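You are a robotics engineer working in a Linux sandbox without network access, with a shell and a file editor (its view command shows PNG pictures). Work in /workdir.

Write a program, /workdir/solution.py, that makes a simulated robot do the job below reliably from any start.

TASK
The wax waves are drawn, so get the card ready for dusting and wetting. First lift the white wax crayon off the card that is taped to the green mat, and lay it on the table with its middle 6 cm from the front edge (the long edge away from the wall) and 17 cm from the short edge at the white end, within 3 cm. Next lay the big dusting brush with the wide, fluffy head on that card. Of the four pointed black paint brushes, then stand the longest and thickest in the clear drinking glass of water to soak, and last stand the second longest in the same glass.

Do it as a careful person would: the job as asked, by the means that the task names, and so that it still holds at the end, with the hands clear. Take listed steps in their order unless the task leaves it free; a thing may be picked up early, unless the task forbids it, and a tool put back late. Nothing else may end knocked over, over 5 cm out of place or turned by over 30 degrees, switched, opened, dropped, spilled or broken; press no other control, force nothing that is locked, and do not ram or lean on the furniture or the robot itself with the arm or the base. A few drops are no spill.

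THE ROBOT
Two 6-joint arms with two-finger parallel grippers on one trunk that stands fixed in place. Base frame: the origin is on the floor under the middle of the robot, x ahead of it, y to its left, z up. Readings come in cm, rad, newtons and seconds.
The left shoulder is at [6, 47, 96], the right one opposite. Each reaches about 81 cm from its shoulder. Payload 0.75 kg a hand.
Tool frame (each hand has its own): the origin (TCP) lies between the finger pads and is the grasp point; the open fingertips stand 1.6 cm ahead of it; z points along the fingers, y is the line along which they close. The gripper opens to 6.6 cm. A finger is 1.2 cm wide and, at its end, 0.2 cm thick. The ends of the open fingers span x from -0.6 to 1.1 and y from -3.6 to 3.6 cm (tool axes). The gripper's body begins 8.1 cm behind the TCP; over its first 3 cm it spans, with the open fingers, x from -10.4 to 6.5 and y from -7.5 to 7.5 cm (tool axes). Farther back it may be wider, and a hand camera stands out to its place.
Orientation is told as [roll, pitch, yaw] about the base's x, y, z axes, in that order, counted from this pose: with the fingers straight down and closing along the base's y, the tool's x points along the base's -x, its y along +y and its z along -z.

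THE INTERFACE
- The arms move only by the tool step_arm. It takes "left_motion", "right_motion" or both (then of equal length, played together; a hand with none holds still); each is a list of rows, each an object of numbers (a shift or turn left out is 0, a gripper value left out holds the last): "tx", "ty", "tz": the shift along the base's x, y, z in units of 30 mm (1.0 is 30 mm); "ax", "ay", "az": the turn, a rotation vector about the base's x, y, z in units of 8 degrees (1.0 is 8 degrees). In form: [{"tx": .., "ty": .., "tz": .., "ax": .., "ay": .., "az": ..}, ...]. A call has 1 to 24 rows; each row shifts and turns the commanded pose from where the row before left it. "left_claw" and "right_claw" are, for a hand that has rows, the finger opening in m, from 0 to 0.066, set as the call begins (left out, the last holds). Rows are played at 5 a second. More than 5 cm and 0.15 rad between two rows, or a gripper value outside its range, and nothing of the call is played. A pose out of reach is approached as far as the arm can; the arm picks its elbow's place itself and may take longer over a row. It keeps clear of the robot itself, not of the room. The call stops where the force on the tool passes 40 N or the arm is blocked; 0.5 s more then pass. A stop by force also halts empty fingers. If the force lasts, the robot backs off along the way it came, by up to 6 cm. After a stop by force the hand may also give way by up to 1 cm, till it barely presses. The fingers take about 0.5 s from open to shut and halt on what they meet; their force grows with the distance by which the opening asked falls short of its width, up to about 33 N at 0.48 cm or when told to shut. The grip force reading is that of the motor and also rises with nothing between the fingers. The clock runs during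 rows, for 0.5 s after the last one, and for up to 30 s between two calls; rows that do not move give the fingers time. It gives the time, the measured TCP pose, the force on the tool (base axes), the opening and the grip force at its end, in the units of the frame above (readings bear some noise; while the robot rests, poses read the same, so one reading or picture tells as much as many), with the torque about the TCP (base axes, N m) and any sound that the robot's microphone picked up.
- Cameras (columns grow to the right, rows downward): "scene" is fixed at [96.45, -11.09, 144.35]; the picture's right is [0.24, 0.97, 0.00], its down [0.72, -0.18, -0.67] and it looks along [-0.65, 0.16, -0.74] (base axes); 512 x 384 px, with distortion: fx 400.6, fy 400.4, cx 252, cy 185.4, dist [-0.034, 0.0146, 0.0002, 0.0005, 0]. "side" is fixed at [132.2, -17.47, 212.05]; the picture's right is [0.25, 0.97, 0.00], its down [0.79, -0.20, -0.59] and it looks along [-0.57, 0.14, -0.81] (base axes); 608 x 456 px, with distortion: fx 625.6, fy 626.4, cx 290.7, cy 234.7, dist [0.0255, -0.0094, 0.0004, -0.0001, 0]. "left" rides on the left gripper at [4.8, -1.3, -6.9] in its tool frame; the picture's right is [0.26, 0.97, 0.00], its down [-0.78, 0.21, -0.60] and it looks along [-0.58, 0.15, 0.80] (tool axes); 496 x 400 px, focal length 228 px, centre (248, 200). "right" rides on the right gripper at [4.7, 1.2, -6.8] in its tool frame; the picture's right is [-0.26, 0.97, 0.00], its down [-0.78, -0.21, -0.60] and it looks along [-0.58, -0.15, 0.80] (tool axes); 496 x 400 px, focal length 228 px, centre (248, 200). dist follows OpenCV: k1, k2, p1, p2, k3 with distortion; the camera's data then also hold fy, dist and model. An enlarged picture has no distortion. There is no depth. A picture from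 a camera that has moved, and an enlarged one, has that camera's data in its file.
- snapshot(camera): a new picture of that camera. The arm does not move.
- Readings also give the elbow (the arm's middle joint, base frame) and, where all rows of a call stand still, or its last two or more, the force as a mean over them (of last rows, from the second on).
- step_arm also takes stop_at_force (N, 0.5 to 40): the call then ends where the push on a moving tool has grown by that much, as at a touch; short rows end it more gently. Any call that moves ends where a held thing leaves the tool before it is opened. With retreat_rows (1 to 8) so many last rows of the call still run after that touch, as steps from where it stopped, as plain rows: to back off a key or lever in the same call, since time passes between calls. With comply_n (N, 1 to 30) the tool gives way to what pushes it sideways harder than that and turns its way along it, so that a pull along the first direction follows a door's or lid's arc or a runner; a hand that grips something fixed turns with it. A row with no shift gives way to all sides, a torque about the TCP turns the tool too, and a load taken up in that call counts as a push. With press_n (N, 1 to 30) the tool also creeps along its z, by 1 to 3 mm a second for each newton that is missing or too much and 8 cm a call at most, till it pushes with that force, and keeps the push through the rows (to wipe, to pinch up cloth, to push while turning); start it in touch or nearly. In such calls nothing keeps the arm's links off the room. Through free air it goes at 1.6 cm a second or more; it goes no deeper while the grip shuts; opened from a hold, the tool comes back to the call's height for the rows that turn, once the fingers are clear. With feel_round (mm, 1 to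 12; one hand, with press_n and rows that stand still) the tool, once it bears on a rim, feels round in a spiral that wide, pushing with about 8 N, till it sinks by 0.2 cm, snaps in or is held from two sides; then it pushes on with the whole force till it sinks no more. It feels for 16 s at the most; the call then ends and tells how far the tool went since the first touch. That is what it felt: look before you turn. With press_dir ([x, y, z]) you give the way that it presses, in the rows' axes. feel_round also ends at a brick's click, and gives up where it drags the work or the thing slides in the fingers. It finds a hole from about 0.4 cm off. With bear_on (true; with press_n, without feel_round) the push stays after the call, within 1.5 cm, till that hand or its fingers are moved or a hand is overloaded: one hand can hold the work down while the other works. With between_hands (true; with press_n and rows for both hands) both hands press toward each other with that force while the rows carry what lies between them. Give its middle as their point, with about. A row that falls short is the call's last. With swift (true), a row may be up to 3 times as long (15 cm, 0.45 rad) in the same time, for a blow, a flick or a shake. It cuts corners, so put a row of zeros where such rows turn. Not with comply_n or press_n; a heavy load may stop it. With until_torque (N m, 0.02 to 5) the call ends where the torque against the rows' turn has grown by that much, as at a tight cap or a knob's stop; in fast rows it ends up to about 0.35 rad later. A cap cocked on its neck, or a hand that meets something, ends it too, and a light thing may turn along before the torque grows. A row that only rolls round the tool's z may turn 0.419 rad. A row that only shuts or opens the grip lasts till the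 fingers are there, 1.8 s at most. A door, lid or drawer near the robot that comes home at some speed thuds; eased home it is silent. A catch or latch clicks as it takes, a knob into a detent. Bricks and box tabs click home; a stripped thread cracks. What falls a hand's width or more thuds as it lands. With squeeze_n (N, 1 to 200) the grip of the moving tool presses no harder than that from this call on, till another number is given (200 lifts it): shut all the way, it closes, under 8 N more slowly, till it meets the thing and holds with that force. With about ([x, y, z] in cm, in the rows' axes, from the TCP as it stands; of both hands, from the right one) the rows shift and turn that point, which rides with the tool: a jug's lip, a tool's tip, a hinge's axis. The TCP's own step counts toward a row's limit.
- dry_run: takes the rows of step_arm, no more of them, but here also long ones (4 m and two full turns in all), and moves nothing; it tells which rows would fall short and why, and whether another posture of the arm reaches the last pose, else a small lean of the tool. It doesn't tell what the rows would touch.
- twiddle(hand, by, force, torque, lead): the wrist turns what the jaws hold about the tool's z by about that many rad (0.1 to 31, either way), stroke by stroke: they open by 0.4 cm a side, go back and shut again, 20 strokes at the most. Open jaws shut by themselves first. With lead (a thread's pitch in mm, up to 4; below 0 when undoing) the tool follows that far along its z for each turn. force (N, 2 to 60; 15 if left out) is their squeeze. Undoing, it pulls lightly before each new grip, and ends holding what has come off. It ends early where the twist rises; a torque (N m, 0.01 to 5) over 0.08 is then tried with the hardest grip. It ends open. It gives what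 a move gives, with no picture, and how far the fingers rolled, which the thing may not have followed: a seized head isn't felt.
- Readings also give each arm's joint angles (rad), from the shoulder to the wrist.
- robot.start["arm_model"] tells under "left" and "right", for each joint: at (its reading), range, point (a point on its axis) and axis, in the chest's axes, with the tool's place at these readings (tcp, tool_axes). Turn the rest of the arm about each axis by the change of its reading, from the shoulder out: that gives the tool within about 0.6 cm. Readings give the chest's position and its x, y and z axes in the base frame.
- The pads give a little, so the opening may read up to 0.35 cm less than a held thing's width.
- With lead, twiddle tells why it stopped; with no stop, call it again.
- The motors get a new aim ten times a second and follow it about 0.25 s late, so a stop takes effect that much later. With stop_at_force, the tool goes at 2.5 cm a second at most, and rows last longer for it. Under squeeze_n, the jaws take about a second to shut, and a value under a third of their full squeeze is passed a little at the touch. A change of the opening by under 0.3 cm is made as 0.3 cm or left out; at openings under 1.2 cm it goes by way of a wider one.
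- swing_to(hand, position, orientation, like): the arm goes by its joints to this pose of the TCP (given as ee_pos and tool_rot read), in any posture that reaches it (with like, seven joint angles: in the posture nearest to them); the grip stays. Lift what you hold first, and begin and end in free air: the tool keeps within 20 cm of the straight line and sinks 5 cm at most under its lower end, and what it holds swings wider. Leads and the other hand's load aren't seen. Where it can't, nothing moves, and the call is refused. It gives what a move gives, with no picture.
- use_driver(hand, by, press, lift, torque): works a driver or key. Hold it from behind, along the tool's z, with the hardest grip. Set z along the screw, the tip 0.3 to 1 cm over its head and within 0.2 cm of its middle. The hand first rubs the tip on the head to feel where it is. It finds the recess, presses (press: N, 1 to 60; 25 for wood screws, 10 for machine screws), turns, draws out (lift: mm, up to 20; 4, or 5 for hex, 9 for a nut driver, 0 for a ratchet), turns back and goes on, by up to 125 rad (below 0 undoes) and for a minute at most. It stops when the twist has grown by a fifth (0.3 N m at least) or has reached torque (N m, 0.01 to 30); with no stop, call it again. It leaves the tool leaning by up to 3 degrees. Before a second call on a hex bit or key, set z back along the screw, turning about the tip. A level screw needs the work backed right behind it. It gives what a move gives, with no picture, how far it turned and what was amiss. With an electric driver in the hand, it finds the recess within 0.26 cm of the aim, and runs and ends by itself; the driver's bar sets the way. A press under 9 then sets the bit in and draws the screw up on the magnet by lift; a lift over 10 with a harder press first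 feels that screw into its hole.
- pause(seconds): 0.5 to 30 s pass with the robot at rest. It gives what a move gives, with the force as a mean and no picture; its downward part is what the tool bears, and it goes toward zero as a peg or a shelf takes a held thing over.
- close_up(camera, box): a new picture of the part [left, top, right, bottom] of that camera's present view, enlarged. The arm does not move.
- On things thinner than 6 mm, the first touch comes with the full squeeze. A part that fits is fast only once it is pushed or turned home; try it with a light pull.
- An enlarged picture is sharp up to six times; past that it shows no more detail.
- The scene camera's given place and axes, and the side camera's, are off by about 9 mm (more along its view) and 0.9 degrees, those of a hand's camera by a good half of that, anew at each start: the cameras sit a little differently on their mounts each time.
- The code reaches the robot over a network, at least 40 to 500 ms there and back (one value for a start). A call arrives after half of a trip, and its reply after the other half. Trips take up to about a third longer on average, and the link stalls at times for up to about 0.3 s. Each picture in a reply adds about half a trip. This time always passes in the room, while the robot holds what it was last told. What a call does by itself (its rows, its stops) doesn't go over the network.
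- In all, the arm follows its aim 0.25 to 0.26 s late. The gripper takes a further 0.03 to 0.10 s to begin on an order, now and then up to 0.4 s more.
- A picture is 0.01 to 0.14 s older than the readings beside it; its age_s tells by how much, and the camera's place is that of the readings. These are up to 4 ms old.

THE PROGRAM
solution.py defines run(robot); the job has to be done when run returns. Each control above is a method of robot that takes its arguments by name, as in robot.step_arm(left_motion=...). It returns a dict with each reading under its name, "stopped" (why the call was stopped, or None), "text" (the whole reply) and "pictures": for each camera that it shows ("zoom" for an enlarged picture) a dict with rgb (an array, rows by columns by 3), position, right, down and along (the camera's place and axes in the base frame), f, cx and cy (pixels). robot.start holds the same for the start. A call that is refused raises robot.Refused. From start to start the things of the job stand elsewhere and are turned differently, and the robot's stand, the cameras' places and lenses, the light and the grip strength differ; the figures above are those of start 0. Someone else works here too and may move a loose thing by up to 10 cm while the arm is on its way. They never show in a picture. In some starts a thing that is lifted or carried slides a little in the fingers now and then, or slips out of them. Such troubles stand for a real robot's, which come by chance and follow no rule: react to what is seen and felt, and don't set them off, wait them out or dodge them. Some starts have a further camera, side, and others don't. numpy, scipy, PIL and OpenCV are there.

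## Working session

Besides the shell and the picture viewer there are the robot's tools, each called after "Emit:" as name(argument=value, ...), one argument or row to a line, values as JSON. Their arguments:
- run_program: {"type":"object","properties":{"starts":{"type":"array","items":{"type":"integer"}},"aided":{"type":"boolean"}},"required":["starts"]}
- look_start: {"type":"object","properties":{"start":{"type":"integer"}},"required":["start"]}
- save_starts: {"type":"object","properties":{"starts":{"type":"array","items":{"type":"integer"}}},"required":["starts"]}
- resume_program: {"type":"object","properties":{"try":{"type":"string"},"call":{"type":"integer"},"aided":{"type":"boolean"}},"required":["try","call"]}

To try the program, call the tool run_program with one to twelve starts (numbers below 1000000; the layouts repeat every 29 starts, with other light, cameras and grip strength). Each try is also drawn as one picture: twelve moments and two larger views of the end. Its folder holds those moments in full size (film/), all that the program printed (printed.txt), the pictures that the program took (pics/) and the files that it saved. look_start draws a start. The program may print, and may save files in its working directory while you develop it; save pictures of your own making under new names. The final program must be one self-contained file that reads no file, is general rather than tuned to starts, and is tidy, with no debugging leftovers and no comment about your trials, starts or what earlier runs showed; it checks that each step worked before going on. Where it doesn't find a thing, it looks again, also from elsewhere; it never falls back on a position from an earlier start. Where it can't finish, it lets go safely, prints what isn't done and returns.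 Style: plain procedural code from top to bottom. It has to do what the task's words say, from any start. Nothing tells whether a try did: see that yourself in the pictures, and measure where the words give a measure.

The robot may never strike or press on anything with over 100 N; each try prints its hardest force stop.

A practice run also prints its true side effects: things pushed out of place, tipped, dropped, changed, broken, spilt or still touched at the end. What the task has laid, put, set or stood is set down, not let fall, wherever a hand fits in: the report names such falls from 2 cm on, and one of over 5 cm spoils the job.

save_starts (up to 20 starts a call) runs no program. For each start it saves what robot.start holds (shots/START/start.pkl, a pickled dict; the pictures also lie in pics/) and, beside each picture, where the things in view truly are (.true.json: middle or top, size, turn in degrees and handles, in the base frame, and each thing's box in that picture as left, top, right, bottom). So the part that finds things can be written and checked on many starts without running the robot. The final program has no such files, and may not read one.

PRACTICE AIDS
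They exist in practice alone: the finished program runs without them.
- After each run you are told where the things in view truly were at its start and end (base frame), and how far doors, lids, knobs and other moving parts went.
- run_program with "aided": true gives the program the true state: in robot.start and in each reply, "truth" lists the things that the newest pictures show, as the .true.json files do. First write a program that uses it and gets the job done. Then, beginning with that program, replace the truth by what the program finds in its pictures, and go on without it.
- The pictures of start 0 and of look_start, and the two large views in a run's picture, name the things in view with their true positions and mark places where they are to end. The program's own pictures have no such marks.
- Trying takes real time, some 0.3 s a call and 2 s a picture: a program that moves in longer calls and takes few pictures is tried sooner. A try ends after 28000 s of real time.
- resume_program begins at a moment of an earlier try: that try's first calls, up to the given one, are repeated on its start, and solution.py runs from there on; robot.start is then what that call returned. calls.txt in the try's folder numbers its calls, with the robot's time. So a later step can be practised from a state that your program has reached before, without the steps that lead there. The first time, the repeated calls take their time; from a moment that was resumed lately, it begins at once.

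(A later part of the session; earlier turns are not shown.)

View /workdir/runs/037_start5003/film.png

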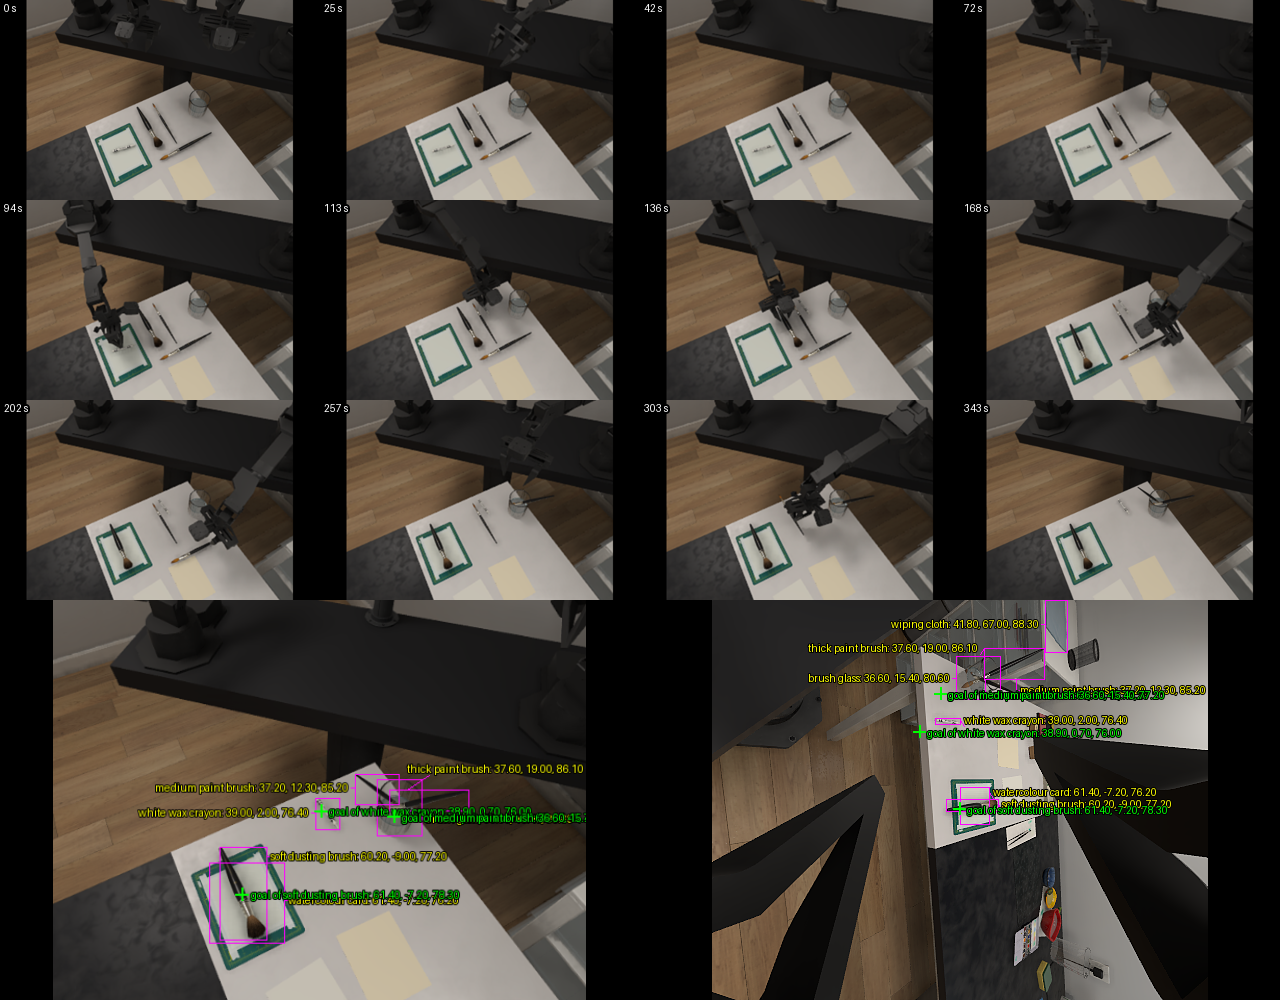

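View /workdir/runs/037_start7020/film.png

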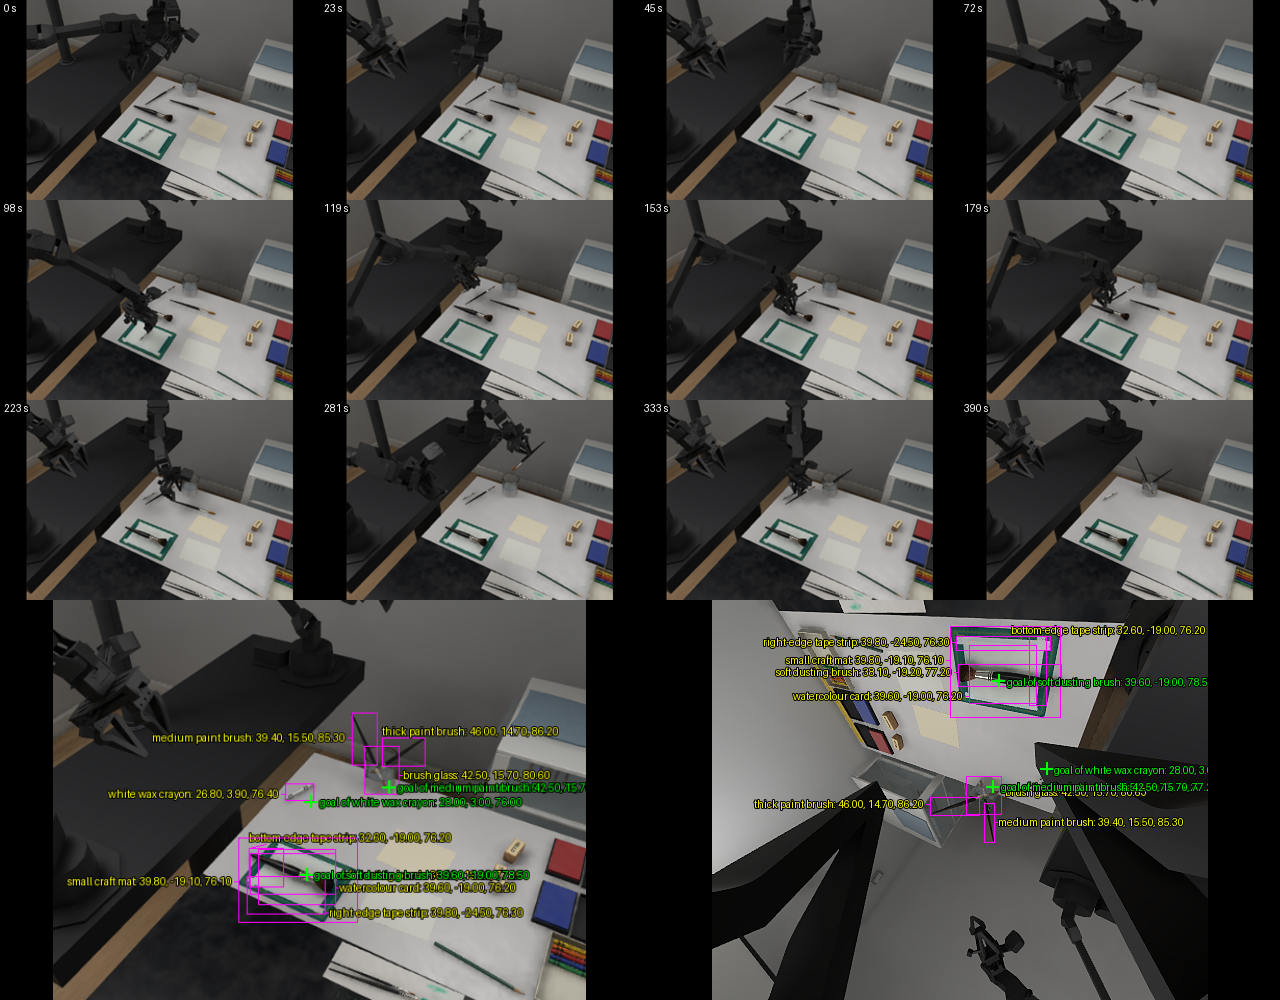

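View /workdir/runs/040_start11016/film.png

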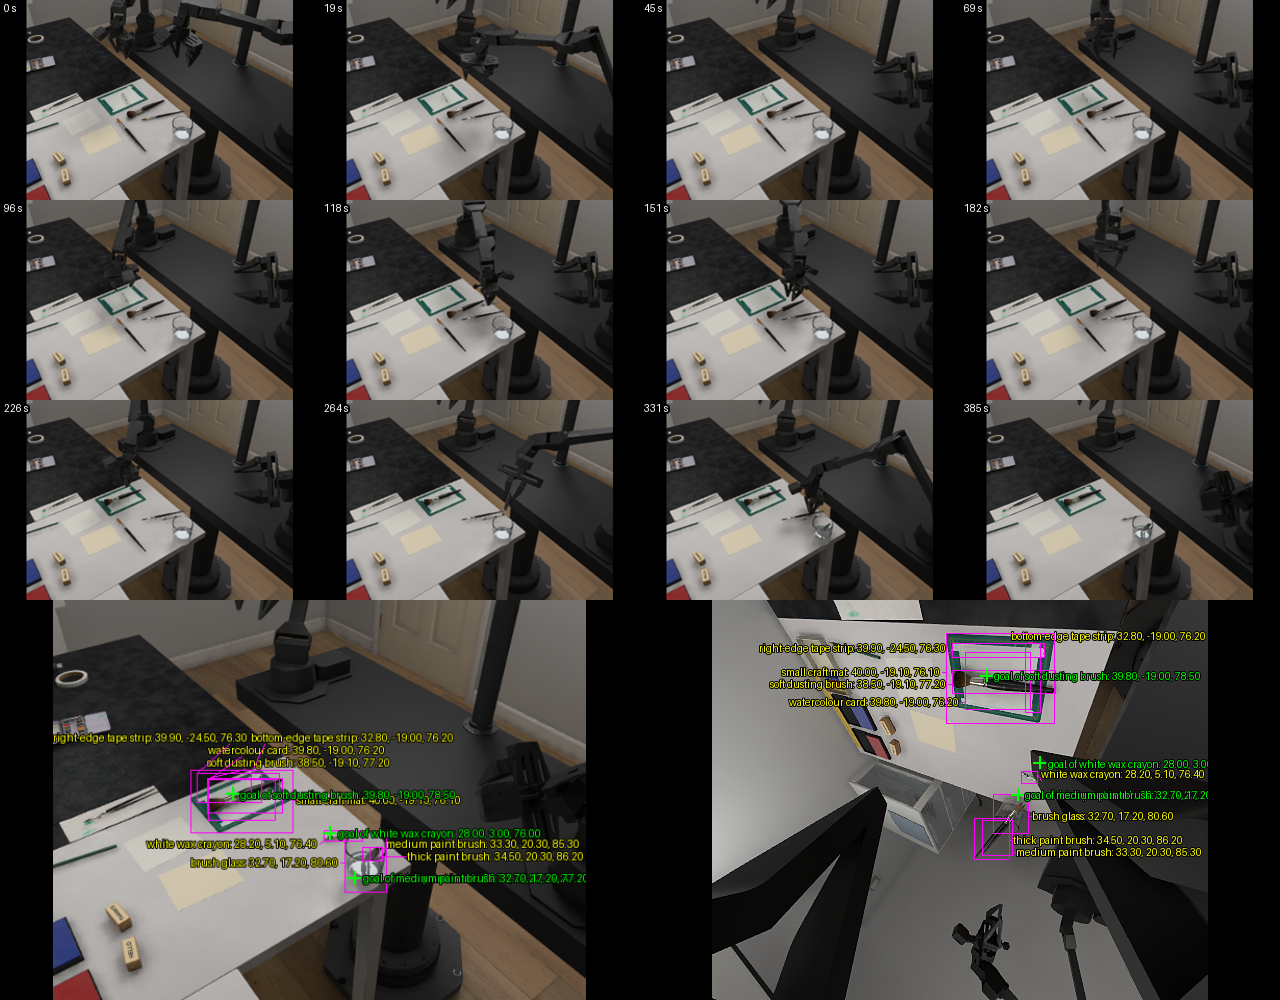

